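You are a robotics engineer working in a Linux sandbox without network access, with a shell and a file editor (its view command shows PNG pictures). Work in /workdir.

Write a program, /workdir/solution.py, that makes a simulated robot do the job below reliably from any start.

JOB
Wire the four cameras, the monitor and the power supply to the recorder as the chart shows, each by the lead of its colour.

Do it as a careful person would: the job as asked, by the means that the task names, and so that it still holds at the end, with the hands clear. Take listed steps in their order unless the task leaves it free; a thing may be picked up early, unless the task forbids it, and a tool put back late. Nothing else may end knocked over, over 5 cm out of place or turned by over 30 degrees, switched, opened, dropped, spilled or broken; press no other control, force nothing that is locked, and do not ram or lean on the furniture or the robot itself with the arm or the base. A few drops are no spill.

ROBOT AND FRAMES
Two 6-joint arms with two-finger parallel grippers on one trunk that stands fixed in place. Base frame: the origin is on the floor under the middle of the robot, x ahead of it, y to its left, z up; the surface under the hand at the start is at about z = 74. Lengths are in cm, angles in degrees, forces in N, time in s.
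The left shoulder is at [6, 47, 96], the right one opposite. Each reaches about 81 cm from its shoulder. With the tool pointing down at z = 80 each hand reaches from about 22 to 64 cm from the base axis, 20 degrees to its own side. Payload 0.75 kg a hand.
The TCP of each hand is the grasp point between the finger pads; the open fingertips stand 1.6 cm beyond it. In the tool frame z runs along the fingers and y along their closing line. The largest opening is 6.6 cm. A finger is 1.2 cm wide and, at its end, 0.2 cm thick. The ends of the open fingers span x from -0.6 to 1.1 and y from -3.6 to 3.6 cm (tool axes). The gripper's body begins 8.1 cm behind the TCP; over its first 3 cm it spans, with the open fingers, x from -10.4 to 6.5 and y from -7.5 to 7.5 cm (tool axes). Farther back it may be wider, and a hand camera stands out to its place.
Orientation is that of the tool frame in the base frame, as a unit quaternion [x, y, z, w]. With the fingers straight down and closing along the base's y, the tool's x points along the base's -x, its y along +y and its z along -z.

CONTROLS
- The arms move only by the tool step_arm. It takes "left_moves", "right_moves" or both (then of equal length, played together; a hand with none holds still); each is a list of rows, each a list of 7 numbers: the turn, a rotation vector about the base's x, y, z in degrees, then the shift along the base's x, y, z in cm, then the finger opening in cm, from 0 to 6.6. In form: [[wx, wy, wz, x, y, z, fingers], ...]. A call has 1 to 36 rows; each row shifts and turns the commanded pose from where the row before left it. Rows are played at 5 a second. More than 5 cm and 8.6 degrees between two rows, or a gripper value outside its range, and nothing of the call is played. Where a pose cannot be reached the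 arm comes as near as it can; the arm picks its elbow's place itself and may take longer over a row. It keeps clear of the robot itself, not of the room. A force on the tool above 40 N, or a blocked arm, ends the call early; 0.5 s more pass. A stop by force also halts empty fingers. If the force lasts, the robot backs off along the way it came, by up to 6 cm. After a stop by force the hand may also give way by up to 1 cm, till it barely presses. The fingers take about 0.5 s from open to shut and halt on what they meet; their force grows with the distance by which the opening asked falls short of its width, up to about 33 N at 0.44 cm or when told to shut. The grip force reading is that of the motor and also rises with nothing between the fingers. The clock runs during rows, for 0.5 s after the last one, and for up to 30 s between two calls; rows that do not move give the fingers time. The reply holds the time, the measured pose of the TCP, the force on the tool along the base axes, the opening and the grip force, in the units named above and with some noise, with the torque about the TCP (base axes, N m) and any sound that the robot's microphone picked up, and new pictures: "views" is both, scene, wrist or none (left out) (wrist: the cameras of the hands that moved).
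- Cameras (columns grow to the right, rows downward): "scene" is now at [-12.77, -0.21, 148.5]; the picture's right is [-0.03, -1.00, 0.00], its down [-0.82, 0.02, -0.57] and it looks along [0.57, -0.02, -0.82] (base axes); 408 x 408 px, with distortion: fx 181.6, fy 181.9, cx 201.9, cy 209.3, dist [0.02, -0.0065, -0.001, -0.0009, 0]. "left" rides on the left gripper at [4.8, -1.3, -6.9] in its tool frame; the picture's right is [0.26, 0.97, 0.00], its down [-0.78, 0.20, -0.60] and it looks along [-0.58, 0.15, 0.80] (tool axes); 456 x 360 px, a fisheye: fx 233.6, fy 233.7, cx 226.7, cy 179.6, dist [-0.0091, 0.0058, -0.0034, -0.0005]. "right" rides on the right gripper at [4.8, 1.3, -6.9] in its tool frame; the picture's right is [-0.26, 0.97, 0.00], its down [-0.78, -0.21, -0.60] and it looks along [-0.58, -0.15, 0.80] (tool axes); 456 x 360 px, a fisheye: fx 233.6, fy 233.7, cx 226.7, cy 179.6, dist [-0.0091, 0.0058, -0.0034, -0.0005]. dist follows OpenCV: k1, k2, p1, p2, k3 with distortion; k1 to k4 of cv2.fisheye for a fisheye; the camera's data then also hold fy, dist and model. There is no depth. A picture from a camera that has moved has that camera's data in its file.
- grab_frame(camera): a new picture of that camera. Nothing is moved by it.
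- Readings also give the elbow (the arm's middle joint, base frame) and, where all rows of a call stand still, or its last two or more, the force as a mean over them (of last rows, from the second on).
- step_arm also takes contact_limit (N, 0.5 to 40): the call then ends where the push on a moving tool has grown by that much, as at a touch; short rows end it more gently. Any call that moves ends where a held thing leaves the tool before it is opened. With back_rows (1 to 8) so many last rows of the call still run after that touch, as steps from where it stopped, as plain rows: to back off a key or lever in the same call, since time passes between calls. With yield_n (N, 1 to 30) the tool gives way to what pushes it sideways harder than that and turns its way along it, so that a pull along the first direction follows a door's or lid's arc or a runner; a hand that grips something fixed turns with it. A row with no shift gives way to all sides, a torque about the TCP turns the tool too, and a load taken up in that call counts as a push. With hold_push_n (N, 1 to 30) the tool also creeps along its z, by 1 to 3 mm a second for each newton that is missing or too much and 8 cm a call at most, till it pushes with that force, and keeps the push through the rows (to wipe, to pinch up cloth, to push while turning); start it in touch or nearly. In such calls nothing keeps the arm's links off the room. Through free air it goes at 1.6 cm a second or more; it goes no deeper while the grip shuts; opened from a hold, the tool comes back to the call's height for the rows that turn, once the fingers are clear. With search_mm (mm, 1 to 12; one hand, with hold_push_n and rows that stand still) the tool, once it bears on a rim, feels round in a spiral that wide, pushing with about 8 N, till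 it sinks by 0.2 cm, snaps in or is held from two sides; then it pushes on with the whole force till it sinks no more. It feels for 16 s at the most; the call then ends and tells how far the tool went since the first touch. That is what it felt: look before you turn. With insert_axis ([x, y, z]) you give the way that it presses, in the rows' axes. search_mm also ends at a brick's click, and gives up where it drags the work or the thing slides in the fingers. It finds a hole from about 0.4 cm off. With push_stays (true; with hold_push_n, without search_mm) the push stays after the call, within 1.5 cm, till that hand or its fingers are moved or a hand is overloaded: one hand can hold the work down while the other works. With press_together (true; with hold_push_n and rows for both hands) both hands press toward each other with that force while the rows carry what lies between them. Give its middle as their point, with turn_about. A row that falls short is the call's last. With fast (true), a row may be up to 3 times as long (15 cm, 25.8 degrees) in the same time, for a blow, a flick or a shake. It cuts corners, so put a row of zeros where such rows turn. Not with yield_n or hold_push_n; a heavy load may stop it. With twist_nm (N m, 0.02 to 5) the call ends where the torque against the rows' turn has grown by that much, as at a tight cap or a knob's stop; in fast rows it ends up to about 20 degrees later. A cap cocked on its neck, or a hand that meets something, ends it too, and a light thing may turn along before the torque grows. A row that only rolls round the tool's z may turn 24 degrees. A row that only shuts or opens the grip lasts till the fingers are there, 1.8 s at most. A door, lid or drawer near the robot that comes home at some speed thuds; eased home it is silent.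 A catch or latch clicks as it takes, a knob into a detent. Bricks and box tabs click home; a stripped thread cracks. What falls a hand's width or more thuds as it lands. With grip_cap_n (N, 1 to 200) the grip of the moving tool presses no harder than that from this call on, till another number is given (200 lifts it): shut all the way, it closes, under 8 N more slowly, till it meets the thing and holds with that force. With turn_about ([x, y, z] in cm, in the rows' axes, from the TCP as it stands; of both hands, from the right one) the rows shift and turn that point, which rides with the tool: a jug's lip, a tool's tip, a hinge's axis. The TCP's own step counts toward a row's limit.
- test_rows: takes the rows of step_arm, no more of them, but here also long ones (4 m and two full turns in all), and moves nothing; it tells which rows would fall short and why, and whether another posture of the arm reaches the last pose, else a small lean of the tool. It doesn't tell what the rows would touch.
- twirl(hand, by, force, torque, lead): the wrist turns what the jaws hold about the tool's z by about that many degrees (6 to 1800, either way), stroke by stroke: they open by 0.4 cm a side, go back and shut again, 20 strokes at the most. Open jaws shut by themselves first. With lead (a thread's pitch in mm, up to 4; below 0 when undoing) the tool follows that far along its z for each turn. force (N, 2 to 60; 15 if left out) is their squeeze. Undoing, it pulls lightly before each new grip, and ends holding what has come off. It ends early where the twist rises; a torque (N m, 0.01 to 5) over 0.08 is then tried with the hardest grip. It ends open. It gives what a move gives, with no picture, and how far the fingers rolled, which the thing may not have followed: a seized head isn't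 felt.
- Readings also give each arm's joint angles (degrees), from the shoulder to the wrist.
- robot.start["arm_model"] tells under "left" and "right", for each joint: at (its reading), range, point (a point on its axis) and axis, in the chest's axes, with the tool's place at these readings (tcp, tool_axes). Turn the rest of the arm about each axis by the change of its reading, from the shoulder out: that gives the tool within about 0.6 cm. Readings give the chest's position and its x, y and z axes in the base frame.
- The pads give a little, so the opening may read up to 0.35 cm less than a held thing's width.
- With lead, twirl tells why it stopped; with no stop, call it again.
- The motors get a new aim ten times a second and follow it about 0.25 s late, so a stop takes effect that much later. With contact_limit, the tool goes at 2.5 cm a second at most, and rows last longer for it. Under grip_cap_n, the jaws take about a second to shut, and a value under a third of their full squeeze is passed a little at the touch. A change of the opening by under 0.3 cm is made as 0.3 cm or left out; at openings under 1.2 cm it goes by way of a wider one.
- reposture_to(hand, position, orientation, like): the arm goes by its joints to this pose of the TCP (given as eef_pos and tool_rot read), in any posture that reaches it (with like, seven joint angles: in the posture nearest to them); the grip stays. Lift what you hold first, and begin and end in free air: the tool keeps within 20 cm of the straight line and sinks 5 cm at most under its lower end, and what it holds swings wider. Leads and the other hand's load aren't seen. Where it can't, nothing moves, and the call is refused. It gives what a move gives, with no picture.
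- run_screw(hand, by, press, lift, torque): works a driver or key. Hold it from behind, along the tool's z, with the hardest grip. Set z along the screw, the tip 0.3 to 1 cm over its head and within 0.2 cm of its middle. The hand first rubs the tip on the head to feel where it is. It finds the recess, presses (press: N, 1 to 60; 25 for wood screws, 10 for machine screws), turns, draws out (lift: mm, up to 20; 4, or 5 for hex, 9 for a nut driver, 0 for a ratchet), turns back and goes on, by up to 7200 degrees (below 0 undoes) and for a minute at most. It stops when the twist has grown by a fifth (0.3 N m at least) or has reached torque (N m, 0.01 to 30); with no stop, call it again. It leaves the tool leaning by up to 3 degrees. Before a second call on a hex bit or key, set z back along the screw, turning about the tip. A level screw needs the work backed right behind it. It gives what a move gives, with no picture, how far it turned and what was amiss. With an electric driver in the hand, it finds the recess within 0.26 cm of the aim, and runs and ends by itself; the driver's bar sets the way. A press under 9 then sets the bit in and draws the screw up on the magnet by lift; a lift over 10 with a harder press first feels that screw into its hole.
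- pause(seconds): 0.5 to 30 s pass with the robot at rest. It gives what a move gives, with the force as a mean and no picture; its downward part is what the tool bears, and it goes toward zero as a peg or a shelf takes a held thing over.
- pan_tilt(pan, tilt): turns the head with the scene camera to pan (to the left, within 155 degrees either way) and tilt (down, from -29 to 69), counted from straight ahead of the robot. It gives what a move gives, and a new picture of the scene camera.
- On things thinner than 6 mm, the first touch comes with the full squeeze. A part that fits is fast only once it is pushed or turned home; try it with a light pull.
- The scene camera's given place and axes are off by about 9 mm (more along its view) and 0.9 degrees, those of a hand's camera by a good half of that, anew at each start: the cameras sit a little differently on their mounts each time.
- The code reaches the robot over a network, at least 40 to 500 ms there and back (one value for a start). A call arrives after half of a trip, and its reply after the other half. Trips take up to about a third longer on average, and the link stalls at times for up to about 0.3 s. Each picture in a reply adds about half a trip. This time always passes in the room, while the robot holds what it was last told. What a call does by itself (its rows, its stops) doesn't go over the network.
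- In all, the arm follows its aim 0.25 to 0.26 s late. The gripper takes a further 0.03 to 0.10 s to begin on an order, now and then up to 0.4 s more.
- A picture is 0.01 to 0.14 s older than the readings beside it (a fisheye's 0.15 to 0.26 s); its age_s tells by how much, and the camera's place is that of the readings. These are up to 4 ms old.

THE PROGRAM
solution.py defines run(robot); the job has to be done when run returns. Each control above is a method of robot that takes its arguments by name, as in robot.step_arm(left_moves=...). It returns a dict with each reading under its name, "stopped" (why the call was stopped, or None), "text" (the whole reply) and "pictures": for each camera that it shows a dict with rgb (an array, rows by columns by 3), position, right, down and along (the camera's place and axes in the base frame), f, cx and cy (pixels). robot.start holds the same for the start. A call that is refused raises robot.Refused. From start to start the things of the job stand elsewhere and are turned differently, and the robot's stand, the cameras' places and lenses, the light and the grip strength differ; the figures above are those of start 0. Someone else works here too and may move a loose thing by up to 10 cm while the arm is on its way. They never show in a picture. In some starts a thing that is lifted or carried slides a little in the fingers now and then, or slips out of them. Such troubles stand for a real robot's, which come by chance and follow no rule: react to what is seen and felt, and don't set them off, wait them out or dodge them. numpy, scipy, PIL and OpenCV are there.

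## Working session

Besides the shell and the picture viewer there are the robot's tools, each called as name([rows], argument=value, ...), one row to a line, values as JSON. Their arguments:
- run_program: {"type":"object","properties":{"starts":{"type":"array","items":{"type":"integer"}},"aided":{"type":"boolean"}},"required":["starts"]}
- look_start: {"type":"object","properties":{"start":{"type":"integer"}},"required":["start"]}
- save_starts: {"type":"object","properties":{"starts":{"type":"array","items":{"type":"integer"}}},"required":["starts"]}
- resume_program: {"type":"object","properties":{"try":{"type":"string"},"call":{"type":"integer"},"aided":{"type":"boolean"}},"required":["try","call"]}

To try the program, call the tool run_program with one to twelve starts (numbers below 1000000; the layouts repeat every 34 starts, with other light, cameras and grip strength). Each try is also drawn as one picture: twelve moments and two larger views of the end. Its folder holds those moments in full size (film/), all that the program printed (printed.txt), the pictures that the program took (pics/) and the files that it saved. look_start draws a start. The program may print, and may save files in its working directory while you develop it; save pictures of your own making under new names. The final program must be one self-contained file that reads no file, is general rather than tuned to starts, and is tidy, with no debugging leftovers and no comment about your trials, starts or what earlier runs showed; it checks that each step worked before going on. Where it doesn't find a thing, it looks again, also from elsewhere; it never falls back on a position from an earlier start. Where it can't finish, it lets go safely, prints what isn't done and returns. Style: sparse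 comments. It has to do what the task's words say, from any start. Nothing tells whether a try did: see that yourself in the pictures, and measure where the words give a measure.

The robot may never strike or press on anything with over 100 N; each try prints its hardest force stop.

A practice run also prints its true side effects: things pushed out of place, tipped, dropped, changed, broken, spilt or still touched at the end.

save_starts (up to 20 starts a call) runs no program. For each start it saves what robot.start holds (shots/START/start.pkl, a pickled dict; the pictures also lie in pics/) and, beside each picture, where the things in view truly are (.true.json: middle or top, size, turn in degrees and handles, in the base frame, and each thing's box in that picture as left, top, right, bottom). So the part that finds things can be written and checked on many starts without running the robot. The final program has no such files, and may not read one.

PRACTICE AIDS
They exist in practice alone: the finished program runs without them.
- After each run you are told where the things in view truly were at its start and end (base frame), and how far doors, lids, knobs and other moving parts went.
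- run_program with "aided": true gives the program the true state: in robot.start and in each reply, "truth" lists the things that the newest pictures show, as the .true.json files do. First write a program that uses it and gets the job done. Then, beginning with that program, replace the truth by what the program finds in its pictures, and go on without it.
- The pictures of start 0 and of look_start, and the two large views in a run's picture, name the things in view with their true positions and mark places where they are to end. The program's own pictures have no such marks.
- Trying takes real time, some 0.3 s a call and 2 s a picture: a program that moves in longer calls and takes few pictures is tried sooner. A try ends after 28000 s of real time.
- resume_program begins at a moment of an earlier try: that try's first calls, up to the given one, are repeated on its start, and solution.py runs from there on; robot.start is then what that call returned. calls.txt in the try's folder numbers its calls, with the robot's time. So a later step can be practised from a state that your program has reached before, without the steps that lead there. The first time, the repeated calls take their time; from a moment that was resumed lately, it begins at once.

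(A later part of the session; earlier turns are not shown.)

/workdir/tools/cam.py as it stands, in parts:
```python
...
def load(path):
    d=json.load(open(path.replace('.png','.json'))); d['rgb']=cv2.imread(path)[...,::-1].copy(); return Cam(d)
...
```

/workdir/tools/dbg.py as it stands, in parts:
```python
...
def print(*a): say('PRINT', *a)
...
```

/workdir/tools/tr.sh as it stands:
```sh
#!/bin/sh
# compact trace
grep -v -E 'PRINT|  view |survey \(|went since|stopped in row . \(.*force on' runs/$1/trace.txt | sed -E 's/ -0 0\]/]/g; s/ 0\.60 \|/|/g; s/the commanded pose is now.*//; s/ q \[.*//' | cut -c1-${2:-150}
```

```bash
cd /workdir && ls runs; for s in 27 13; do echo == $s; tools/tr.sh 015_start$s 140 | head -150; done
```

```text
002_start1
004_start0
005_start0
006_start0
006_start31
006_start4
006_start7
007_start0
008_start34
009_start34
010_start34
011_start34
011_start7
012_start34
013_start34
014_start34
015_start13
015_start27
015_start3
016_start13
017_start13
018_start13
== 27
 19    0 find (yellow CAM C) -> [-16.00 -42.20| -170]
 19    0 direct (yellow [-16.00 -42.20| -170] CAM C) -> (inf None)
 19    0 detour (yellow [-16.00 -42.20| -170] CAM C) -> (<right p5 l0 f0 s-0.3 o2.6> [-17.00 -30.00 0.57 | -100])
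 22    0     fit yellow [-14.61 -41.63 0.68 | -178 1 1] score 0.27 (m 0.36 f 0.49 s 0.20 sur 10) 
 22    0 !! pick (yellow [-16.00 -42.20| -170] <right p5 l0 f0 s-0.3 o2.6>) the yellow plug is not where it seemed to be
 30    0 find (yellow CAM C) -> [-5.65 -10.10| -90]
 30    0 direct (yellow [-5.65 -10.10| -90] CAM C) -> (0.73 <right p20 l0 f0 s0.0 o2.6>)
 32    0     fit yellow [-5.63 -9.95 0.53 | -92 0 1] score 0.99 (m 0.98 f 1.00 s 0.00 sur 0) 
 34    0     fit yellow [-5.61 -9.82 0.64 | -92 0 3] score 0.99 (m 0.98 f 1.00 s 0.00 sur 1) 
 37   63 pick (yellow [-5.65 -10.10| -90] <right p20 l0 f0 s0.0 o2.6>) -> (held 1.27 ([-4.15 33.55] [-30.7   41.95]))
 39    0     fit yellow [-5.64 -16.54 3.60 | -1 -3 0] score 0.93 (m 0.87 f 1.00 s 0.00 sur 0) 
 41    0     fit yellow [-3.17 -16.48 3.67 | 1 1 1] score 0.93 (m 0.87 f 1.00 s 0.00 sur 0) 
 43   82 depth 0.46 tip [ 0.05 -0.22]
 44   84 press (12) -> x 0.54 F [-3.7 -2.4  4.1]
 45   85 press (18) -> x 0.79 F [0.3 0.1 0.7]
 46   86 press (24) -> x 0.79 F [0.3 0.4 3. ]
 47   88 press (30) -> x 1.35 F [ 0.  -0.9  1.6]
 49   91 plug_in (held 1.27 CAM C) -> None
 52    0 find (yellow CH 4) -> [-7.45 19.45| 70]
 52    0 direct (yellow [-7.45 19.45| 70] CH 4) -> (inf None)
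 52    0 detour (yellow [-7.45 19.45| 70] CH 4) -> (<left p20 l0 f0 s0.0 o2.6> [-15.00 15.00 0.57 | 70])
 54    0     fit yellow [-7.46 19.46 0.47 | 67 -2 2] score 0.95 (m 0.90 f 1.00 s 0.00 sur 0) 
 56    0     fit yellow [-7.40 19.31 0.59 | 67 -3 -1] score 0.96 (m 0.92 f 1.00 s 0.00 sur 1) 
 58  106 pick (yellow [-7.45 19.45| 70] <left p20 l0 f0 s0.0 o2.6>) -> (held 1.27 ([-26.35  41.95]))
 61  113 lay (held 1.27 [-15.00 15.00 0.57 | 70] [-7.84 18.41 6.50 | 67]) -> None
 63    0 find (yellow CH 4) -> [-15.25 14.80| 70]
 63    0 direct (yellow [-15.25 14.80| 70] CH 4) -> (0.27 <right p28 l0 f0 s0.0 o2.6>)
 67    0     fit yellow [-15.20 14.83 0.66 | 67 -4 2] score 0.96 (m 0.94 f 1.00 s 0.00 sur 1) 
 69    0     fit yellow [-15.19 14.90 0.61 | 67 -3 -0] score 0.99 (m 0.98 f 1.00 s 0.00 sur 1) 
 71  131 pick (yellow [-15.25 14.80| 70] <right p28 l0 f0 s0.0 o2.6>) -> (held 1.27 ([ -9.4  -16.55] [-30.7   41.95]))
 73    0     fit yellow [-5.80 -5.35 3.96 | 0 -4 -1] score 0.96 (m 0.95 f 0.98 s 0.00 sur 1) 
 75    0     fit yellow [-3.34 -5.31 3.55 | 1] score 0.96 (m 0.95 f 0.98 s 0.00 sur 0) 
 77  148 depth 0.73 tip [ 0.04 -0.07]
 78  150 press (12) -> x 0.76 F [-6.2 -1.5  5.1]
 79  152 press (18) -> x 1.04 F [-2.6  2.   6.2]
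 80  154 press (24) -> x 1.22 F [2.1 4.5 3.6]
 82  157 plug_in (held 1.27 CH 4) -> None
 84    0 find (black supply) -> [-9.25 -32.45| -90]
 84    0 direct (black [-9.25 -32.45| -90] supply) -> (1.60 <right p12 l0 f0 s-0.3 o2.4>)
 87    0     fit black [-9.13 -32.40 0.66 | -92 -2 3] score 0.97 (m 0.95 f 1.00 s 0.00 sur 0) true [ -8.5 -32.3   0.7] -91 0
 89    0     fit black [-9.10 -32.40 0.62 | -92 -1 2] score 0.97 (m 0.95 f 1.00 s 0.00 sur 0) true [ -8.5 -32.3   0.7] -91 0
 92  171 pick (black [-9.25 -32.45| -90] <right p12 l0 f0 s-0.3 o2.4>) -> (held 1.08 ([-8.35 11.65] [-20.95  41.5 ] [-20.5  -39.95]))
 93  174    .  stopped in row 6 (right hand): the held thing left the tool; 
 93  174 !! plug_in (held 1.08 supply) the black plug slipped out
 97    0 find (black supply) -> [-30.70 -36.05| 170]
 97    0 direct (black [-30.70 -36.05| 170] supply) -> (inf None)
 97    0 detour (black [-30.70 -36.05| 170] supply) -> (<right p5 l0 f0 s-0.3 o2.4> [-21.00 -30.00 0.57 | 100])
100  188 !! pick (black [-30.70 -36.05| 170] <right p5 l0 f0 s-0.3 o2.4>) the right hand was held up
102    0 find (black supply) -> [-9.70 -32.30| -90]
102    0 direct (black [-9.70 -32.30| -90] supply) -> (1.61 <right p12 l0 f0 s-0.3 o2.4>)
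104    0     fit black [-9.47 -32.30 0.63 | -92 -1 4] score 1.00 (m 1.00 f 1.00 s 0.00 sur 1) true [ -8.9 -32.2   0.7] -92 0
106    0     fit black [-9.43 -32.22 0.64 | -93 -1 1] score 0.96 (m 0.93 f 1.00 s 0.00 sur 0) true [ -8.9 -32.2   0.7] -92 0
109  205 pick (black [-9.70 -32.30| -90] <right p12 l0 f0 s-0.3 o2.4>) -> (held 1.08 ([-8.35 11.5 ] [-30.4  -39.95] [-26.2 -39.8]))
111    0     fit black [-5.59 -32.32 3.36 | -1 2 1] score 0.73 (m 0.70 f 1.00 s 0.22 sur 1) true [ -5.  -32.2   3.4] -1 5
113    0     fit black [-2.78 -32.45 3.61 | -0 1 0] score 0.67 (m 0.85 f 0.98 s 0.48 sur 0) true [ -2.1 -32.4   3.7] 1 4
115  224 depth 0.66 tip [0.08 0.01]
116  226    . heard: snap 
116  226 press (12) -> x 0.86 F [-3.6 -0.3  1.8]
118  229 plug_in (held 1.08 supply) -> None
120    0 find (black 48 V) -> [-28.30 -26.15| -100]
120    0 direct (black [-28.30 -26.15| -100] 48 V) -> (2.27 <right p28 l0 f0 s-0.4 o1.9>)
123    0     fit black [-28.33 -26.91 0.91 | -90 0 -2] score 0.48 (m 0.38 f 0.82 s 0.19 sur 5) true [ -0.8 -32.2   3.8] 1 1
123    0 !! pick (black [-28.30 -26.15| -100] <right p28 l0 f0 s-0.4 o1.9>) the black plug is not where it seemed to be
127    0 find (black 48 V) -> [-29.20 -37.40| 0]
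127    0 direct (black [-29.20 -37.40| 0] 48 V) -> (inf None)
127    0 !! detour (black [-29.20 -37.40| 0] 48 V) no hand can get at the black plug
129    0 find (black 48 V) -> [-30.40 -39.95| -180]
129    0 direct (black [-30.40 -39.95| -180] 48 V) -> (inf None)
129    0 !! detour (black [-30.40 -39.95| -180] 48 V) no hand can get at the black plug
131    0 find (black 48 V) -> [-30.40 -40.25| -170]
131    0 direct (black [-30.40 -40.25| -170] 48 V) -> (inf None)
131    0 !! detour (black [-30.40 -40.25| -170] 48 V) no hand can get at the black plug
133    0 find (black 48 V) -> [-30.40 -40.25| -170]
133    0 direct (black [-30.40 -40.25| -170] 48 V) -> (inf None)
133    0 !! detour (black [-30.40 -40.25| -170] 48 V) no hand can get at the black plug
135    0 find (black 48 V) -> [-30.40 -40.25| -170]
135    0 direct (black [-30.40 -40.25| -170] 48 V) -> (inf None)
135    0 !! detour (black [-30.40 -40.25| -170] 48 V) no hand can get at the black plug
137    0 find (blue CAM D) -> [-11.95 -22.55| -90]
137    0 direct (blue [-11.95 -22.55| -90] CAM D) -> (1.93 <right p12 l0 f0 s-0.3 o2.6>)
139    0     fit blue [-11.99 -22.43 0.54 | -89 -0 1] score 0.97 (m 0.96 f 1.00 s 0.02 sur 0) true [-11.4 -22.4   0.7] -89 0
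141    0     fit blue [-11.96 -22.40 0.57 | -89] score 0.91 (m 0.83 f 1.00 s 0.00 sur 0) true [-11.4 -22.4   0.7] -89 0
144  268 pick (blue [-11.95 -22.55| -90] <right p12 l0 f0 s-0.3 o2.6>) -> (held 1.30 ([-12.55  22.  ] [-12.55  20.35]))
146    0     fit blue [-5.75 -23.99 3.25 | -3 -3 -0] score 0.95 (m 0.92 f 1.00 s 0.00 sur 1) true [ -5.  -23.7   3.3] -2 -1
148    0     fit blue [-3.21 -24.07 3.70 | 0 1 0] score 0.98 (m 0.96 f 1.00 s 0.00 sur 0) true [ -2.5 -23.8   3.8] 1 2
150  288 depth 0.65 tip [-0.07  0.07]
151  291    . heard: snap 
151  291 press (12) -> x 1.07 F [ 3.6  1.6 -0.9]
153  294 plug_in (held 1.30 CAM D) -> None
156    0 find (blue CH 3) -> [-13.30 11.95| 80]
156    0 direct (blue [-13.30 11.95| 80] CH 3) -> (0.24 <right p28 l0 f0 s0.0 o2.6>)
159    0     fit blue [-13.43 11.74 0.72 | 77 -2 3] score 1.00 (m 1.00 f 1.00 s 0.00 sur 1) true [-12.8  12.2   0.6] 77 0
161    0     fit blue [-13.40 11.79 0.61 | 77 -1 -0] score 1.00 (m 1.00 f 1.00 s 0.00 sur 0) true [-12.8  12.2   0.6] 77 0
164  314 pick (blue [-13.30 11.95| 80] <right p28 l0 f0 s0.0 o2.6>) -> (held 1.30 ())
166    0     fit blue [-5.10 -2.14 3.53 | -0 -0 -2] score 0.98 (m 1.00 f 1.00 s 0.04 sur 0) true [-4.4 -2.   3.6] 1 1
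168    0     fit blue [-3.33 -1.82 3.57 | 1 0 0] score 1.00 (m 1.00 f 1.00 s 0.00 sur 0) true [-2.7 -1.6  3.7] 1 1
170  340 depth -0.16 tip [ 0.27 -0.29]
172    0     fit blue [-2.78 -2.63 3.50 | -3 4 1] score 0.97 (m 0.96 f 1.00 s 0.00 sur 1) true [-2.1 -2.5  3.5] -2 6
174    0     fit blue [-2.77 -2.93 3.81 | -1 0 -0] score 0.98 (m 0.96 f 1.00 s 0.00 sur 0) true [-2.1 -2.8  3.9] 0 2
176  362 depth -0.17 tip [-0.13  0.91]
178    0     fit blue [-2.81 -2.88 3.82 | -1 4 1] score 0.93 (m 0.87 f 1.00 s 0.00 sur 1) true [-2.1 -2.7  3.9] -1 5
180    0     fit blue [-2.78 -2.26 4.28 | -0 1 1] score 0.95 (m 0.91 f 1.00 s 0.01 sur 0) true [-2.1 -2.1  4.3] 0 2
182  382 depth 0.59 tip [ 0.04 -0.02]
183  384 press (12) -> x 0.61 F [2.6 6.3 4.6]
184  386 press (18) -> x 0.67 F [0.1 1.2 2.9]
185  387 press (24) -> x 0.69 F [3.4 4.7 3.6]
186  388 press (30) -> x 1.11 F [ 5.8  5.2 -1.5]
188  391 plug_in (held 1.30 CH 3) -> None
191    0 find (red CAM A) -> [-17.35 20.05| 90]
191    0 direct (red [-17.35 20.05| 90] CAM A) -> (0.17 <left p28 l0 f0 s0.0 o2.6>)
194    0     fit red [-17.35 20.13 0.59 | 90 -2 1] score 0.92 (m 0.83 f 1.00 s 0.00 sur 0) true [-16.9  20.4   0.6] 89 0
197    0     fit red [-17.31 20.06 0.64 | 90 -2 -1] score 0.93 (m 0.85 f 1.00 s 0.00 sur 0) true [-16.9  20.4   0.6] 89 0
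200  411 pick (red [-17.35 20.05| 90] <left p28 l0 f0 s0.0 o2.6>) -> (held 1.27 ([-17.5 -24.2] [-17.5  -22.55]))
202    0     fit red [-6.12 23.82 3.54 | 0 -3 1] score 0.97 (m 0.95 f 1.00 s 0.00 sur 0) true [-5.6 24.   3.6] 0 -2
204    0     fit red [-3.11 23.88 3.37 | -0 0 0] score 0.97 (m 0.95 f 1.00 s 0.00 sur 0) true [-2.5 24.2  3.5] 0 1
206  434 depth 0.67 tip [-0.02 -0.14]
207  436 press (12) -> x 0.68 F [-6.4  2.9  4.7]
208  438 press (18) -> x 1.14 F [-1.2  1.6  0.8]
210  440 plug_in (held 1.27 CAM A) -> None
213    0 find (red CH 2) -> [-28.60 -26.00| -90]
213    0 direct (red [-28.60 -26.00| -90] CH 2) -> (4.43 <right p35 l0 f0 s0.0 o2.6>)
216  453 !! pick (red [-28.60 -26.00| -90] <right p35 l0 f0 s0.0 o2.6>) the right hand was held up
220    0 find (red CH 2) -> [-16.75 -13.40| -90]
220    0 direct (red [-16.75 -13.40| -90] CH 2) -> (5.80 <right p28 l0 f0 s0.0 o2.6>)
222    0     fit red [-16.62 -13.91 0.74 | -92 0 4] score 0.89 (m 0.83 f 0.97 s 0.00 sur 2) true [-16.2 -13.9   0.7] -92 0
224    0     fit red [-16.60 -13.88 0.67 | -92 0 4] score 0.86 (m 0.79 f 0.95 s 0.00 sur 1) true [-16.2 -13.9   0.7] -92 0
226  471 !! pick (red [-16.75 -13.40| -90] <right p28 l0 f0 s0.0 o2.6>) the grip on the red plug is 1.46 cm wide
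230    0 find (red CH 2) -> [-16.90 -13.85| -100]
230    0 direct (red [-16.90 -13.85| -100] CH 2) -> (6.49 <right p35 l6 f0 s-0.4 o2.6>)
232    0     fit red [-16.80 -13.70 0.64 | -95 -1 4] score 0.92 (m 0.88 f 0.97 s 0.00 sur 1) true [-16.3 -13.7   0.7] -94 0
234    0     fit red [-16.73 -13.61 0.68 | -94 2 4] score 0.89 (m 0.93 f 0.87 s 0.00 sur 1) true [-16.3 -13.7   0.7] -94 0
237  490 pick (red [-16.90 -13.85| -100] <right p35 l6 f0 s-0.4 o2.6>) -> (held 1.32 ([-28.75 -26.45] [-28.75 -21.8 ]))
239    0     fit red [-5.96 0.83 2.30 | -1 1 -3] score 0.94 (m 1.00 f 0.89 s 0.00 sur 1) true [-5.2  1.1  2.4] -1 2
241    0     fit red [-3.44 1.90 3.58 | -1 -1 -0] score 0.90 (m 0.87 f 0.95 s 0.00 sur 1) true [-2.8  2.1  3.6] 0 1
243  517 depth -0.16 tip [ 0.42 -0.18]
245    0     fit red [-2.68 1.52 3.93 | 3 -0 -0] score 0.97 (m 1.00 f 0.96 s 0.00 sur 2) true [-2.   1.8  4. ] 4 2
247    0     fit red [-2.72 0.71 4.11 | -1 0 -0] score 0.97 (m 0.95 f 0.99 s 0.00 sur 0) true [-2.1  1.   4.2] -1 3
249  539 depth -0.14 tip [-0.07  0.86]
251    0     fit red [-2.75 0.65 4.86 | -2 2 1] score 0.96 (m 0.95 f 0.98 s 0.00 sur 1) true [-2.1  0.9  4.9] -2 4
253    0     fit red [-2.75 0.98 4.10 | -1 1 -0] score 0.99 (m 1.00 f 0.98 s 0.00 sur 0) true [-2.1  1.2  4.2] -1 4
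255  551 depth 0.30 tip [ 0.05 -0.13]
256  554 press (12) -> x 0.38 F [-6.8 -8.1  2. ]
257  556 press (18) -> x 0.68 F [-0.7  5.4  3. ]
258  558    . heard: snap 
258  558 press (24) -> x 1.09 F [-0.1  3.3  3.5]
260  561 plug_in (held 1.32 CH 2) -> None
263    0 find (white monitor) -> [-21.40 34.45| 90]
263    0 direct (white [-21.40 34.45| 90] monitor) -> (0.59 <left p20 l0 f0 s0.0 o3.2>)
265    0     fit white [-21.29 33.68 0.66 | 92 1 -1] score 0.82 (m 0.83 f 1.00 s 0.17 sur 3) true [-21.1  33.7   0.7] 92 0
267    0     fit white [-21.30 33.52 0.77 | 92 0 -1] score 0.87 (m 0.89 f 0.87 s 0.00 sur 1) true [-21.1  33.7   0.7] 92 0
== 13
 21    0 find (yellow CAM C) -> [-7.75 -41.60| -80]
 21    0 direct (yellow [-7.75 -41.60| -80] CAM C) -> (0.00 <right p28 l0 f0 s0.0 o2.6>)
 24    0     fit yellow [-6.26 -41.05 0.58 | -70 0 0] score 0.25 (m 0.35 f 0.78 s 0.51 sur 12) true [-9.7 30.2  0.8] 92 0
 24    0 !! pick (yellow [-7.75 -41.60| -80] <right p28 l0 f0 s0.0 o2.6>) the yellow plug is not where it seemed to be
 30    0 find (yellow CAM C) -> [-8.35 -14.60| -90]
 30    0 direct (yellow [-8.35 -14.60| -90] CAM C) -> (1.38 <right p20 l0 f0 s0.0 o2.6>)
 34    0     fit yellow [-8.19 -14.49 0.56 | -89 -1 1] score 1.00 (m 1.00 f 1.00 s 0.00 sur 0) true [-9.7 30.3  0.7] 92 0
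 37    0     fit yellow [-8.20 -14.42 0.54 | -89 -0 2] score 0.94 (m 0.88 f 1.00 s 0.00 sur 0) true [-9.7 30.3  0.7] 92 0
 40   59 pick (yellow [-8.35 -14.60| -90] <right p20 l0 f0 s0.0 o2.6>) -> (held 1.28 ([-9.55 29.65] [ -8.8  -39.05] [-27.4  41.5]))
 42    0     fit yellow [-5.54 -16.80 3.38 | -1 -3 -2] score 0.98 (m 0.96 f 1.00 s 0.00 sur 1) true [-8.9 21.6  0.7] 83 0
 44    0     fit yellow [-3.41 -16.39 3.60 | -0 1 -0] score 0.84 (m 0.69 f 1.00 s 0.00 sur 0) true [-8.9 21.6  0.8] 83 0
 46   75 depth 0.50 tip [ 0.  -0.1]
 47   77 press (12) -> x 0.49 F [-5.6 -5.6 -0.6]
 48   78 press (18) -> x 0.76 F [4.9 5.  3.7]
 49   80    . heard: snap 
 49   80 press (24) -> x 1.25 F [ 0.2 -1.5 -3.1]
 51   83 plug_in (held 1.28 CAM C) -> None
 54    0 find (yellow CH 4) -> [-8.80 20.65| 80]
 54    0 direct (yellow [-8.80 20.65| 80] CH 4) -> (0.77 <left p35 l0 f0 s0.0 o2.6>)
 56    0     fit yellow [-8.78 20.61 0.53 | 82 -2 -1] score 1.00 (m 1.00 f 1.00 s 0.00 sur 0) true [-9.  21.4  0.7] 82 0
 58    0     fit yellow [-8.83 20.67 0.42 | 82 -1 1] score 1.00 (m 1.00 f 1.00 s 0.00 sur 1) true [-9.  21.4  0.7] 82 0
 60   98 pick (yellow [-8.80 20.65| 80] <left p35 l0 f0 s0.0 o2.6>) -> (held 1.28 ([-27.1   41.95]))
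 62    0     fit yellow [-4.97 -5.11 3.27 | 1 -2 0] score 0.96 (m 1.00 f 0.93 s 0.00 sur 1) true [-4.9 -4.8  3.4] 1 -1
 64    0     fit yellow [-3.63 -5.49 3.59 | -0 -0 -1] score 0.93 (m 0.96 f 0.91 s 0.00 sur 1) true [-3.3 -5.3  3.8] 0 1
 66  124 depth -0.19 tip [ 0.01 -0.21]
 68    0     fit yellow [-2.91 -3.72 3.36 | 1 0 1] score 0.86 (m 0.80 f 0.92 s 0.00 sur 0) true [-2.6 -3.4  3.6] 1 2
 70    0     fit yellow [-2.89 -5.13 4.45 | 2 0 -0] score 0.89 (m 0.84 f 0.94 s 0.00 sur 0) true [-2.6 -4.9  4.7] 2 2
 72  133 depth 0.45 tip [-0.05  0.2 ]
 73  135 press (12) -> x 0.49 F [-4.1  0.3  4.7]
 74  138 press (18) -> x 0.73 F [-4.5  3.   4.2]
 75  140    . heard: snap 
 75  140 press (24) -> x 1.05 F [ 1.6 -6.1  1.7]
 77  142 plug_in (held 1.28 CH 4) -> None
 80    0 find (black supply) -> [-11.65 -34.25| -90]
 80    0 direct (black [-11.65 -34.25| -90] supply) -> (0.67 <right p20 l0 f0 s0.0 o2.4>)
 83    0     fit black [-11.24 -34.22 0.71 | -91 -2 4] score 0.99 (m 1.00 f 1.00 s 0.00 sur 1) true [-11.4 -34.1   0.8] -91 0
 85    0     fit black [-11.23 -34.22 0.65 | -90 -1 1] score 0.97 (m 0.95 f 0.98 s 0.00 sur 0) true [-11.4 -34.1   0.8] -91 0
 88  160 pick (black [-11.65 -34.25| -90] <right p20 l0 f0 s0.0 o2.4>) -> (held 1.09 ([-11.2   10.15] [-31.3  41.5] [-30.7 -42.2]))
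 90    0     fit black [-5.83 -32.81 3.33 | -1 -2 -0] score 0.79 (m 0.67 f 0.93 s 0.00 sur 1) true [ -5.9 -32.7   3.5] 0 0
 92    0     fit black [-3.13 -32.48 3.61 | 0 -1 0] score 0.61 (m 0.67 f 1.00 s 0.44 sur 0) true [ -3.2 -32.4   3.8] 1 2
 92    0     fit black [-3.18 -32.47 3.66 | 0 -1 -0] score 0.57 (m 0.65 f 1.00 s 0.52 sur 0) true [ -3.2 -32.4   3.8] 1 2
 95  174 lay (held 1.09 [-13.00 -29.25 0.57 | 0] [-7.79 -32.50 6.60 | 0]) -> None
 95  174 !! plug_in (held 1.09 supply) the black plug does not go into supply
 99    0 find (black supply) -> [-31.30 -41.60| -100]
 99    0 direct (black [-31.30 -41.60| -100] supply) -> (inf None)
 99    0 !! detour (black [-31.30 -41.60| -100] supply) no hand can get at the black plug
101    0 find (black supply) -> [-18.40 -40.10| -90]
101    0 direct (black [-18.40 -40.10| -90] supply) -> (6.29 <right p20 l0 f0 s0.0 o1.9>)
104    0     fit black [-18.02 -39.79 0.72 | -91 -4 4] score 0.84 (m 0.90 f 1.00 s 0.21 sur 2) true [-18.2 -39.6   0.8] -91 -3
106    0     fit black [-18.02 -39.74 0.66 | -91 -4 2] score 0.71 (m 0.85 f 0.99 s 0.42 sur 1) true [-18.2 -39.6   0.8] -91 -3
109  193 pick (black [-18.40 -40.10| -90] <right p20 l0 f0 s0.0 o1.9>) -> (held 1.08 ([-30.7 -42.2] [-10.6   3.4]))
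111    0     fit black [-5.58 -32.62 3.16 | 0 -6 0] score 0.88 (m 0.81 f 0.96 s 0.00 sur 1) true [ -5.7 -32.5   3.3] 0 -4
113    0     fit black [-2.91 -32.58 3.90 | -1 -0 -0] score 0.80 (m 1.00 f 0.99 s 0.39 sur 0) true [ -3.  -32.5   4. ] 0 2
115  220 depth 0.53 tip [ 0.08 -0.12]
116  222    . heard: snap 
116  222 press (12) -> x 0.99 F [-7.1 -1.6 -1.2]
118  225 plug_in (held 1.08 supply) -> None
120    0 find (black 48 V) -> [-30.70 -42.20| 170]
120    0 direct (black [-30.70 -42.20| 170] 48 V) -> (2.87 <right p28 l0 f0 s-0.4 o2.4>)
123  236 !! pick (black [-30.70 -42.20| 170] <right p28 l0 f0 s-0.4 o2.4>) the right hand was held up
126    0 find (black 48 V) -> [-30.70 -42.20| -170]
126    0 direct (black [-30.70 -42.20| -170] 48 V) -> (3.32 <right p28 l6 f0 s0.0 o2.4>)
129  252 !! pick (black [-30.70 -42.20| -170] <right p28 l6 f0 s0.0 o2.4>) the right hand was held up
132    0 find (black 48 V) -> [-30.70 -42.20| -170]
132    0 direct (black [-30.70 -42.20| -170] 48 V) -> (4.06 <right p28 l12 f0 s0.0 o2.4>)
135  268 !! pick (black [-30.70 -42.20| -170] <right p28 l12 f0 s0.0 o2.4>) the right hand was held up
138    0 find (black 48 V) -> [-30.70 -42.20| -170]
138    0 direct (black [-30.70 -42.20| -170] 48 V) -> (4.32 <right p20 l0 f0 s0.0 o2.4>)
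141  284 !! pick (black [-30.70 -42.20| -170] <right p20 l0 f0 s0.0 o2.4>) the right hand was held up
143    0 find (black 48 V) -> [-30.70 -42.20| -170]
143    0 direct (black [-30.70 -42.20| -170] 48 V) -> (4.63 <right p20 l6 f0 s0.0 o2.4>)
146  300 !! pick (black [-30.70 -42.20| -170] <right p20 l6 f0 s0.0 o2.4>) the right hand was held up
148    0 find (black 48 V) -> [-30.70 -42.20| 170]
148    0 direct (black [-30.70 -42.20| 170] 48 V) -> (2.98 <right p35 l0 f0 s-0.4 o2.4>)
151  315 !! pick (black [-30.70 -42.20| 170] <right p35 l0 f0 s-0.4 o2.4>) the right hand was held up
154    0 find (blue CAM D) -> [-13.60 -24.95| -90]
154    0 direct (blue [-13.60 -24.95| -90] CAM D) -> (2.90 <right p28 l0 f0 s0.2 o2.6>)
156    0     fit blue [-13.65 -24.88 0.50 | -91 0 2] score 0.82 (m 0.73 f 0.98 s 0.06 sur 0) true [-13.7 -24.8   0.6] -91 0
158    0     fit blue [-13.64 -24.85 0.50 | -92 -0 1] score 0.81 (m 0.68 f 0.98 s 0.05 sur 0) true [-13.7 -24.8   0.6] -91 0
161  334 pick (blue [-13.60 -24.95| -90] <right p28 l0 f0 s0.2 o2.6>) -> (held 1.29 ([-12.85  19.3 ]))
163    0     fit blue [-6.11 -24.15 3.28 | -1 -2 -1] score 0.72 (m 0.67 f 0.89 s 0.11 sur 1) true [ -6.1 -23.9   3.4] -2 -1
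165    0     fit blue [-3.47 -24.20 3.47 | -1 1 1] score 0.74 (m 0.62 f 0.91 s 0.05 sur 0) true [ -3.2 -23.9   3.5] -1 1
167  358 depth 0.64 tip [-0.02  0.11]
168  360    . heard: snap 
168  360 press (12) -> x 0.80 F [-2.4 -0.4  4.2]
170  363 plug_in (held 1.29 CAM D) -> None
173    0 find (blue CH 3) -> [-14.20 10.75| 70]
173    0 direct (blue [-14.20 10.75| 70] CH 3) -> (0.02 <left p28 l0 f0 s0.0 o2.6>)
175    0     fit blue [-14.23 10.60 0.71 | 75 -3 -3] score 0.95 (m 0.92 f 1.00 s 0.00 sur 1) true [-14.3  11.2   0.6] 76 0
177    0     fit blue [-14.26 10.75 0.69 | 76 -2 0] score 0.97 (m 0.96 f 1.00 s 0.00 sur 1) true [-14.3  11.2   0.6] 76 0
180  379 pick (blue [-14.20 10.75| 70] <left p28 l0 f0 s0.0 o2.6>) -> (held 1.29 ())
182    0     fit blue [-5.57 -1.77 3.23 | 1 1 1] score 0.77 (m 0.56 f 1.00 s 0.01 sur 1) true [-5.4 -1.5  3. ] 0 26
184    0     fit blue [-3.24 -2.07 3.66 | 1 1 1] score 0.82 (m 0.67 f 1.00 s 0.02 sur 1) true [-3.1 -1.8  3.5] -2 25
186  404 depth 0.56 tip [-0.12 -0.97]
187  405 press (12) -> x 0.55 F [-2.4  3.3  1. ]
188  408 press (18) -> x 0.63 F [-7.7  9.6  1.8]
189  410 press (24) -> x 0.77 F [-0.7 -1.   0.3]
190  411 press (30) -> x 0.96 F [-0.9  2.3  1.9]
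191  412 press (36) -> x 1.32 F [-4.5  6.1  1.9]
192  413 press (42) -> x 2.18 F [1.5 1.  2.8]
194    0     fit blue [-5.41 -1.75 2.58 | -0 2 0] score 0.60 (m 0.54 f 0.76 s 0.08 sur 2) true [-6.9 -1.6  2.5] -1 22
194    0     fit blue [-5.79 -1.73 2.27 | 3 -33 2] score 0.83 (m 0.80 f 1.00 s 0.06 sur 7) true [-6.9 -1.6  2.5] -1 22
196    0     fit blue [-2.98 -2.47 5.03 | -1 -1 -0] score 0.97 (m 1.00 f 1.00 s 0.07 sur 0) true [-4.1 -2.2  4.7] -4 55
198  443 depth 1.91 tip [-0.15 -0.56]
199  445 press (12) -> x 1.90 F [ -2.  -11.3   0.1]
200  447 press (18) -> x 1.93 F [-7.3 -2.3  2.1]
201  449 press (24) -> x 2.01 F [-8.1 -6.5  2.7]
202  450 press (30) -> x 2.15 F [-2.4  3.3  1. ]
203  452 press (36) -> x 2.16 F [-1.2 -1.9  1. ]
204  455 press (42) -> x 2.18 F [-3.7  1.4  0.8]
206    0     fit blue [-3.79 -0.95 3.18 | 1 0 -0] score 0.82 (m 0.71 f 1.00 s 0.07 sur 0) true [-5.3 -0.8  2.9] -2 48
208    0     fit blue [-3.61 -1.65 3.69 | 0 -4 0] score 0.66 (m 0.50 f 1.00 s 0.17 sur 2) true [-5.1 -1.4  3.2] -3 48
210  479 depth 1.91 tip [-1.18  0.76]
211  480 press (12) -> x 1.87 F [-2.9  4.6  0.7]
212  483 press (18) -> x 1.91 F [ 0.7 -2.9 -1.8]
213  485 press (24) -> x 1.89 F [-4.4  3.4  0.1]
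214  487 press (30) -> x 1.91 F [-3.7 -1.4 -4.7]
215  489 press (36) -> x 1.91 F [-6.2  1.7  0.2]
216  491    .  stopped in row 5 (left hand): the arm was blocked (hand on something outside); 
216  491 press (42) -> x 1.87 F [-3.2  5.4  1.7]
220  498 lay (held 1.29 [-13.00 -1.62 0.57 | 0] [-8.06 -1.80 6.60 | 0]) -> None
220  498 !! plug_in (held 1.29 CH 3) the blue plug does not go into CH 3
224    0 find (blue CH 3) -> [-13.15 0.70| 10]
224    0 direct (blue [-13.15 0.70| 10] CH 3) -> (0.32 <left p28 l0 f0 s0.0 o2.6>)
226    0     fit blue [-13.35 0.64 1.49 | 11 11 -20] score 0.75 (m 0.68 f 1.00 s 0.00 sur 19) true [-13.5   0.7   1.6] 23 12
228    0     fit blue [-13.45 0.60 1.66 | 10 13 -9] score 0.74 (m 0.52 f 1.00 s 0.00 sur 4) true [-13.5   0.7   1.6] 23 12
230  511 !! pick (blue [-13.15 0.70| 10] <left p28 l0 f0 s0.0 o2.6>) the grip on the blue plug is 1.67 cm wide
234    0 find (blue CH 3) -> [-13.15 0.70| 10]
234    0 direct (blue [-13.15 0.70| 10] CH 3) -> (0.66 <left p35 l0 f0 s0.0 o2.6>)
236    0     fit blue [-13.42 0.68 1.51 | 12 7 -20] score 0.75 (m 0.66 f 1.00 s 0.00 sur 17) true [-13.5   0.8   1.6] 24 12
238    0     fit blue [-13.54 0.60 1.74 | 11 9 -10] score 0.76 (m 0.57 f 1.00 s 0.00 sur 5) true [-13.6   0.8   1.6] 24 12
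241  525 !! pick (blue [-13.15 0.70| 10] <left p35 l0 f0 s0.0 o2.6>) the grip on the blue plug is 1.09 cm wide
245    0 find (blue CH 3) -> [-13.15 0.55| 10]
245    0 direct (blue [-13.15 0.55| 10] CH 3) -> (0.84 <left p28 l-6 f0 s0.0 o2.6>)
247    0     fit blue [-13.41 0.63 1.54 | 11 4 -20] score 0.73 (m 0.62 f 1.00 s 0.00 sur 17) true [-13.6   0.7   1.5] 22 10
249    0     fit blue [-13.53 0.56 1.65 | 11 8 -14] score 0.75 (m 0.56 f 1.00 s 0.00 sur 7) true [-13.6   0.7   1.5] 22 10
251  538 !! pick (blue [-13.15 0.55| 10] <left p28 l-6 f0 s0.0 o2.6>) the grip on the blue plug is 1.08 cm wide
255    0 find (blue CH 3) -> [-13.30 0.85| 10]
255    0 direct (blue [-13.30 0.85| 10] CH 3) -> (1.20 <left p20 l0 f0 s0.0 o2.6>)
257    0     fit blue [-13.62 0.77 1.58 | 13 7 -21] score 0.75 (m 0.70 f 1.00 s 0.00 sur 20) true [-13.8   0.9   1.6] 27 13
259    0     fit blue [-13.78 0.69 1.79 | 13 10 -11] score 0.76 (m 0.58 f 1.00 s 0.00 sur 5) true [-13.8   0.9   1.6] 27 13
262  552 !! pick (blue [-13.30 0.85| 10] <left p20 l0 f0 s0.0 o2.6>) the grip on the blue plug is 1.10 cm wide
266    0 find (blue CH 3) -> [-13.45 1.00| 10]
266    0 direct (blue [-13.45 1.00| 10] CH 3) -> (1.20 <left p35 l-6 f0 s0.0 o2.6>)
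268    0     fit blue [-13.55 0.98 1.26 | 19 9 0] score 0.53 (m 0.41 f 1.00 s 0.26 sur 8) true [-14.    1.1   1.6] 29 13
270    0     fit blue [-13.70 0.95 1.56 | 18 10 8] score 0.63 (m 0.38 f 1.00 s 0.08 sur 4) true [-14.1   1.1   1.6] 29 13
272  565 !! pick (blue [-13.45 1.00| 10] <left p35 l-6 f0 s0.0 o2.6>) the grip on the blue plug is 1.07 cm wide
276    0 find (white monitor) -> [-17.80 29.20| 80]
276    0 direct (white [-17.80 29.20| 80] monitor) -> (1.93 <left p12 l0 f0 s-0.3 o3.2>)
279    0     fit white [-17.71 29.06 0.76 | 82 0 1] score 0.83 (m 0.81 f 1.00 s 0.16 sur 1) true [-18.4  29.2   0.6] 82 0
```

View /workdir/start0/pics/000_scene.png

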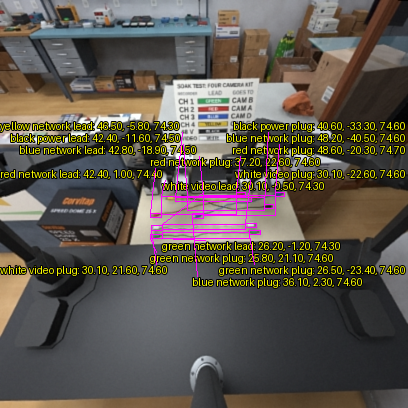

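```bash
cd /workdir && ls runs/015_start27 runs/015_start27/film; python3 - <<'E'
import pickle, numpy as np
L=pickle.load(open('tools/layouts.pkl','rb'))
print(type(L), len(L))
for k in (list(L)[:2] if isinstance(L,dict) else range(2)): print(k, L[k])
E
cat /tmp/t2.py
```

```text
runs/015_start27:
calls.pkl
calls.txt
film
film.png
log.pkl
pics
printed.txt
solution.py
trace.txt

runs/015_start27/film:
00_0s.png
01_22s.png
02_57s.png
03_101s.png
04_135s.png
05_175s.png
06_224s.png
07_288s.png
08_362s.png
09_517s.png
10_637s.png
11_761s.png
<class 'dict'> 34
0 (array([50.       , -6.6250914, 74.       ]), {'green': [(np.float64(-24.2), np.float64(27.7), np.float64(0.6), 91.0, 90), (np.float64(-23.5), np.float64(-16.8), np.float64(0.6), -89.0, 90)], 'white': [(np.float64(-19.9), np.float64(28.2), np.float64(0.6), 90.0, 90), (np.float64(-19.9), np.float64(-16.0), np.float64(0.6), -90.0, 90)], 'red': [(np.float64(-12.8), np.float64(29.2), np.float64(0.6), 102.0, 90), (np.float64(-1.4), np.float64(-13.7), np.float64(0.7), -71.0, 86)], 'blue': [(np.float64(-13.9), np.float64(8.9), np.float64(0.6), 109.0, 90), (np.float64(-1.8), np.float64(-33.9), np.float64(0.6), -79.0, 90)], 'black': [(np.float64(-1.4), np.float64(16.0), np.float64(0.7), 67.0, 87), (np.float64(-9.4), np.float64(-26.7), np.float64(0.6), -89.0, 90)]})
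1 (array([50.        , -6.34771881, 74.        ]), {'green': [(np.float64(-21.4), np.float64(14.4), np.float64(0.6), 96.0, 90), (np.float64(-20.0), np.float64(-30.0), np.float64(0.6), -93.0, 90)], 'white': [(np.float64(-18.0), np.float64(29.3), np.float64(0.6), 87.0, 90), (np.float64(-20.7), np.float64(-14.6), np.float64(0.7), -98.0, 87)], 'red': [(np.float64(-12.5), np.float64(21.0), np.float64(0.6), 77.0, 90), (np.float64(-17.2), np.float64(-23.1), np.float64(0.6), -89.0, 90)], 'blue': [(np.float64(-13.3), np.float64(10.6), np.float64(0.6), 95.0, 90), (np.float64(-13.4), np.float64(-33.8), np.float64(0.6), -92.0, 90)], 'black': [(np.float64(-12.1), np.float64(27.1), np.float64(0.6), 107.0, 90), (np.float64(-9.4), np.float64(-16.6), np.float64(0.6), -93.0, 90)]})
exec(open('/workdir/tools/lib.py').read())
LAY=pickle.load(open('tools/layouts.pkl','rb'))
class R: pass
def mkjob(st):
    r=R(); r.start=pickle.load(open(f'shots/{st}/start.pkl','rb')); Rig.locate_bench=lambda s: pose(LAY[st][0]); return Job(Rig(r),WIRING)
if __name__=='__main__':
  for st in eval(sys.argv[1]):
    job=mkjob(st); out=[]; t0=time.time()
    for c,P in LAY[st][1].items():
        P=sorted(P,key=lambda p:-p[1]*np.sign(PORTS[WIRING[c][0]][1]))
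        for k,(p,port) in enumerate(zip(P,WIRING[c])):
            xy=np.array(p[:2])
            if k:
                way=xy-port_pose(WIRING[c][0],4)[:2,3]; xy=xy-way*max(0,1-38/norm(way))
            G=facing((*xy,.57),p[3]); cost,g=job.direct(c,G,port)
            if cost<9: out.append('%s %s%d/%d %.1f'%(port,g.arm.name[0],g.pitch,g.lean,cost))
            else:
                try: g,S=job.detour(c,G,port); out.append('%s DETOUR %s%d/%d/%d (%.0f,%.0f,%.0f)>(%.0f,%.0f,%.0f)'%(port,g.arm.name[0],g.pitch,g.lean,g.flip,*xy,p[3],*S[:2,3],angles(S)[0]))
                except Trouble: out.append('%s NONE %s'%(port,xy))
    print(st,LAY[st][0][:2].round(),'%.0fs'%(time.time()-t0),' | '.join(out))
```

View /workdir/runs/015_start27/film.png

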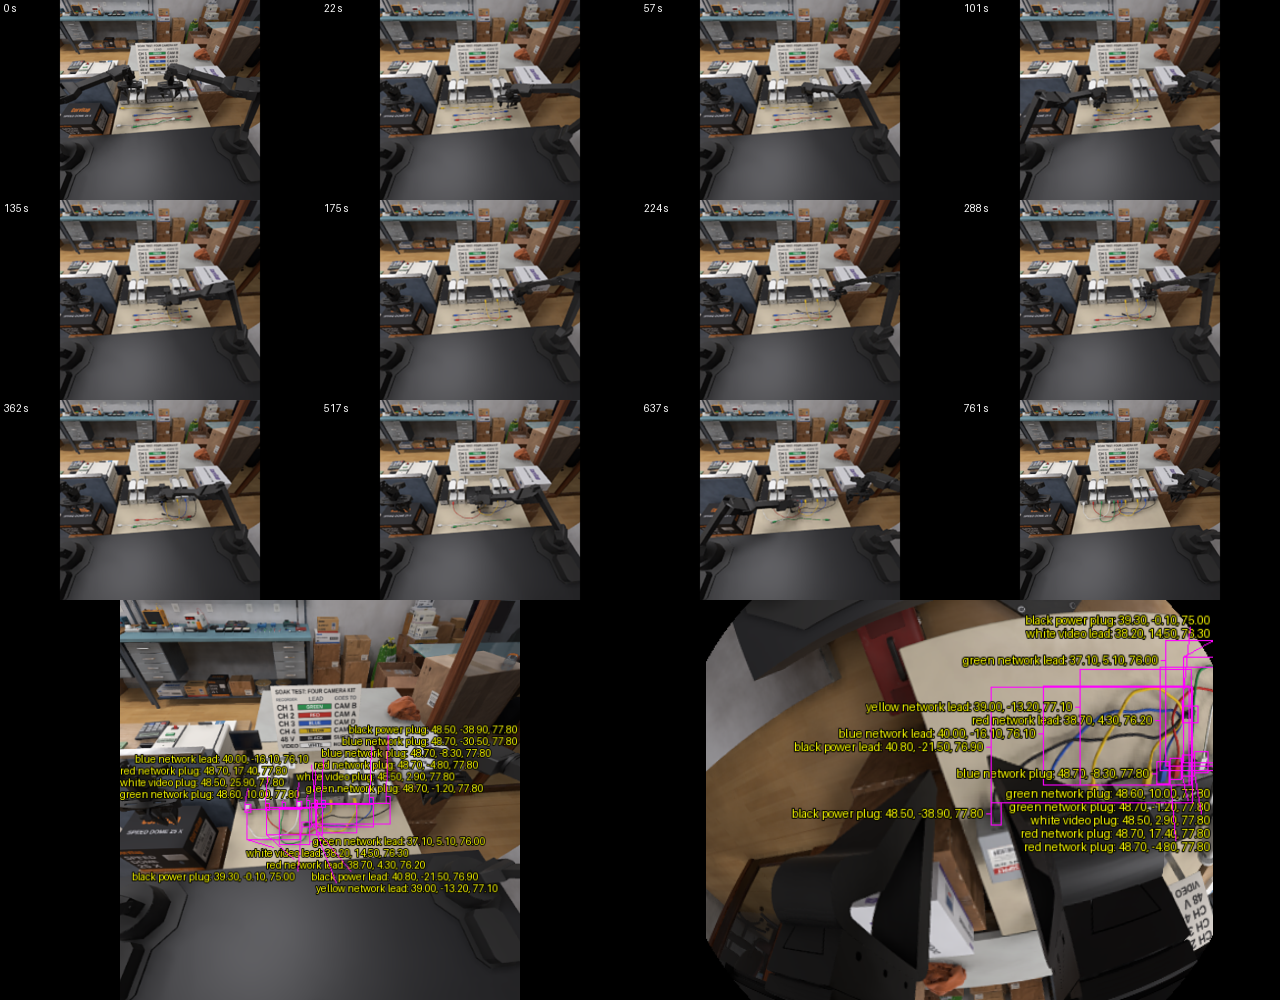

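```bash
cd /workdir && python3 - <<'E'
import pickle, numpy as np
L=pickle.load(open('tools/layouts.pkl','rb'))
for k in L:
    o,d=L[k]
    print(k,'(%.0f,%.0f)'%tuple(o[:2]),' '.join(c[:3]+':'+'/'.join('%.1f,%.0f,%.0f%s'%(p[0],p[1],p[3],'' if p[2]<.9 and p[2]>.3 else '(z%.1f)'%p[2]) for p in P) for c,P in d.items()))
E
```

```text
0 (50,-7) gre:-24.2,28,91/-23.5,-17,-89 whi:-19.9,28,90/-19.9,-16,-90 red:-12.8,29,102/-1.4,-14,-71 blu:-13.9,9,109/-1.8,-34,-79 bla:-1.4,16,67/-9.4,-27,-89
1 (50,-6) gre:-21.4,14,96/-20.0,-30,-93 whi:-18.0,29,87/-20.7,-15,-98 red:-12.5,21,77/-17.2,-23,-89 blu:-13.3,11,95/-13.4,-34,-92 bla:-12.1,27,107/-9.4,-17,-93
2 (50,-6) gre:-23.9,22,90/-23.6,-22,-88 whi:-19.8,27,90/-22.3,-17,-99 red:-17.8,17,89/-18.4,-28,-92 blu:-14.6,31,91/-13.7,-13,-89 bla:-1.7,20,88/-3.1,-24,-92
3 (50,3) gre:-25.3,21,91/-24.6,-23,-89 whi:-17.1,30,81/-18.9,-14,-82 red:-15.5,21,77/-20.8,-23,-94 blu:-10.8,18,82/-18.0,-25,-97 bla:-15.5,14,101/-10.0,-30,-83
4 (50,-7) gre:-24.2,20,90/-24.5,-25,-89 whi:-19.6,31,97/-20.1,-12,-90 red:-16.6,24,176/-23.4,-20,168 blu:-14.5,13,91/-13.4,-31,-89 bla:-4.8,15,91/-3.9,-29,-89
5 (50,3) gre:-25.5,21,93/-23.2,-24,-87 whi:-19.9,28,90/-19.9,-16,-90 red:-17.2,12,89/-18.3,-32,-91 blu:-13.8,19,86/-17.0,-25,-94 bla:-5.4,11,100(z1.1)/-7.3,-32,-103
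6 (45,-2) gre:-25.3,19,96/-20.6,-25,-84 whi:-19.9,28,90/-19.9,-16,-90 red:-16.1,23,90/-16.4,-21,-90 blu:-14.1,16,101/-2.3,-27,-77 bla:-10.3,11,85/-8.0,-32,-82
7 (45,-1) gre:-24.2,25,89/-25.2,-19,-91 whi:-19.3,32,90/-19.5,-12,-90 red:-9.3,33,100/-1.9,-11,-80 blu:-16.9,25,93/-14.5,-20,-87 bla:-12.2,13,114/-1.3,-29,-79
8 (50,-7) gre:-23.9,23,92/-22.4,-21,-88 whi:-20.6,31,90/-20.6,-13,-90 red:-18.5,22,91/-18.1,-23,-89 blu:-14.1,12,91/-13.0,-32,-89 bla:-2.2,20,89/-2.7,-24,-91
9 (45,-7) gre:-23.6,18,88/-24.9,-27,-92 whi:-10.6,33,77/-19.2,-10,-96 red:-16.4,27,84/-21.5,-17,-95 blu:-3.0,24,90/-3.1,-21,-90 bla:-10.6,14,101/-4.0,-29,-83
10 (50,-1) gre:-24.1,27,88/-25.5,-18,-92 whi:-19.9,28,90/-18.1,-16,-85 red:-8.4,13,90/-8.4,-31,-90 blu:-14.6,17,82/-20.8,-27,-98 bla:-2.2,18,93/-1.8,-26,-90
11 (50,-7) gre:-22.4,22,88/-24.4,-22,-93 whi:-20.0,34,90/-19.8,-10,-88 red:-15.7,12,108/-21.0,-30,-114 blu:-17.4,24,88/-3.3,-16,-52 bla:-8.4,12,83/-13.5,-32,-97
12 (50,3) gre:-21.8,24,91/-21.3,-20,-92 whi:-15.2,31,82/-22.3,-12,-102 red:-15.9,21,89/-16.5,-24,-90 blu:-12.2,23,88/-13.5,-22,-92 bla:-1.5,10,78/-9.5,-33,-96
13 (45,8) gre:-23.6,21,93/-21.1,-24,-86 whi:-17.6,32,85/-15.5,-12,-73 red:-17.6,21,90/-17.9,-24,-90 blu:-12.9,20,89/-13.6,-24,-91 bla:-11.1,10,89/-11.5,-34,-91
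14 (50,-7) gre:-25.6,24,92/-24.1,-20,-88 whi:-19.9,28,90/-19.9,-16,-90 red:-13.2,34,95/-8.2,-10,-79 blu:-14.4,20,88/-17.5,-24,-94 bla:-7.5,9,62/-17.0,-33,-97
15 (50,-2) gre:-23.6,16,89/-24.8,-28,-91 whi:-19.9,28,90/-19.9,-16,-90 red:-3.7,10,85/-9.3,-34,-98 blu:-1.9,20,96/-2.4,-24,-90 bla:-8.8,17,88/-9.5,-27,-91
16 (50,-7) gre:-25.6,18,100/-22.6,-26,-89 whi:-22.9,34,98/-20.9,-10,-87 red:-17.3,22,89/-18.1,-22,-91 blu:-12.9,23,91/-12.4,-22,-89 bla:-4.3,12,94/-1.2,-32,-86
17 (50,3) gre:-24.1,32,88/-25.6,-13,-92 whi:-19.9,28,90/-19.9,-16,-90 red:-17.2,13,91/-16.1,-32,-86 blu:-2.1,19,71/-11.8,-24,-89 bla:-9.5,13,87/-10.9,-31,-101
18 (45,5) gre:-22.5,19,87/-24.7,-25,-93 whi:-19.8,30,90/-19.7,-14,-90 red:-13.8,29,88/-15.7,-15,-92 blu:-12.0,9,98/-5.7,-35,-82 bla:-4.1,12,94/-1.3,-32,-86
19 (45,5) gre:-25.1,20,92/-23.2,-24,-88 whi:-17.9,30,85/-21.0,-14,-91 red:-18.1,16,82/-19.9,-28,-97 blu:-13.2,25,90/-13.4,-19,-90 bla:-9.9,10,94/-7.2,-34,-86
20 (45,-1) gre:-24.5,30,90/-24.8,-15,-90 whi:-19.9,28,90/-19.9,-16,-90 red:-16.2,21,88/-17.5,-23,-92 blu:-12.4,21,91/-11.5,-23,-89 bla:-3.3,9,87/-7.1,-35,-92
21 (50,4) gre:-24.4,15,94/-20.4,-29,-80 whi:-24.0,32,94/-16.1,-11,-68 red:-16.1,12,98/-10.1,-33,-82 blu:-12.7,26,91/-13.4,-19,-94 bla:-2.0,9,92/-0.6,-35,-89
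22 (50,-6) gre:-22.5,23,89/-23.3,-22,-91 whi:-17.2,34,86/-20.2,-10,-94 red:-8.2,31,89/-3.3,-13,-77 blu:-3.4,13,84/-7.8,-32,-96 bla:-10.8,13,84/-15.5,-31,-96
23 (45,3) gre:-24.9,18,95/-21.0,-26,-85 whi:-19.9,28,90/-19.9,-16,-90 red:-18.2,20,93/-16.2,-24,-87 blu:-9.7,18,99/-2.8,-26,-81 bla:-11.1,9,99/-4.0,-35,-81
24 (50,-7) gre:-24.8,15,96/-20.1,-29,-85 whi:-21.4,31,91/-17.4,-13,-75 red:-17.1,25,87/-19.2,-20,-93 blu:-13.9,27,92/-12.3,-18,-88 bla:-1.1,10,87/-3.2,-34,-93
25 (50,-6) gre:-24.8,20,92/-23.6,-24,-89 whi:-18.4,34,88/-21.4,-10,-90 red:-17.2,27,91/-20.4,-17,-95 blu:-14.7,17,91/-14.3,-28,-90 bla:-10.0,12,96/-5.2,-31,-84
26 (45,-2) gre:-23.8,22,95/-21.7,-23,-79 whi:-19.9,28,90/-19.4,-16,-87 red:-16.0,23,90/-16.0,-22,-90 blu:-9.6,29,93/-9.6,-15,-84 bla:-19.5,12,114(z1.0)/-14.1,-31,-95
27 (50,-7) gre:-23.4,22,95/-20.4,-22,-93 whi:-21.4,34,91/-19.2,-10,-79(z1.1) red:-17.3,20,90/-17.6,-24,-90 blu:-12.7,22,91/-12.0,-22,-89 bla:-8.1,12,89/-9.1,-32,-91
28 (50,-6) gre:-22.7,27,88/-24.0,-17,-92 whi:-15.6,32,85/-19.6,-12,-95 red:-16.7,11,113(z1.1)/-10.5,-32,-86 blu:-13.2,24,92/-17.0,-20,-102 bla:-4.4,15,94/-1.5,-29,-86
29 (50,3) gre:-23.6,34,89/-24.5,-10,-91 whi:-17.8,35,88/-19.6,-10,-92 red:-3.9,15,99/-3.3,-30,-88 blu:-13.0,20,85/-17.0,-25,-95 bla:-9.0,11,84/-13.3,-33,-96
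30 (45,7) gre:-24.0,27,89/-25.0,-17,-91 whi:-19.9,25,90/-19.9,-19,-90 red:-16.2,17,88/-17.5,-28,-92 blu:-6.9,18,88/-13.5,-26,-97 bla:-8.2,9,91/-8.3,-35,-93
31 (50,13) gre:-23.2,16,88/-24.2,-29,-91 whi:-17.7,28,76/-29.8,-13,-117(z-1.7) red:-10.8,18,67/-19.8,-25,-100 blu:-4.2,14,102/-1.3,-30,-95 bla:-4.2,24,96/-3.7,-20,-96
32 (50,-7) gre:-24.8,19,97/-22.6,-26,-88 whi:-23.4,33,94/-21.3,-11,-87 red:-18.4,26,82/-17.8,-19,-85 blu:-10.7,30,87/-13.4,-14,-93 bla:-1.0,12,77/-1.7,-32,-91
33 (45,14) gre:-24.1,18,91/-23.7,-27,-89 whi:-13.2,29,103/-3.7,-14,-78(z1.2) red:-18.3,25,88/-20.2,-19,-92 blu:-10.0,10,119/-5.2,-33,-89 bla:-6.1,11,82/-7.9,-32,-89
```

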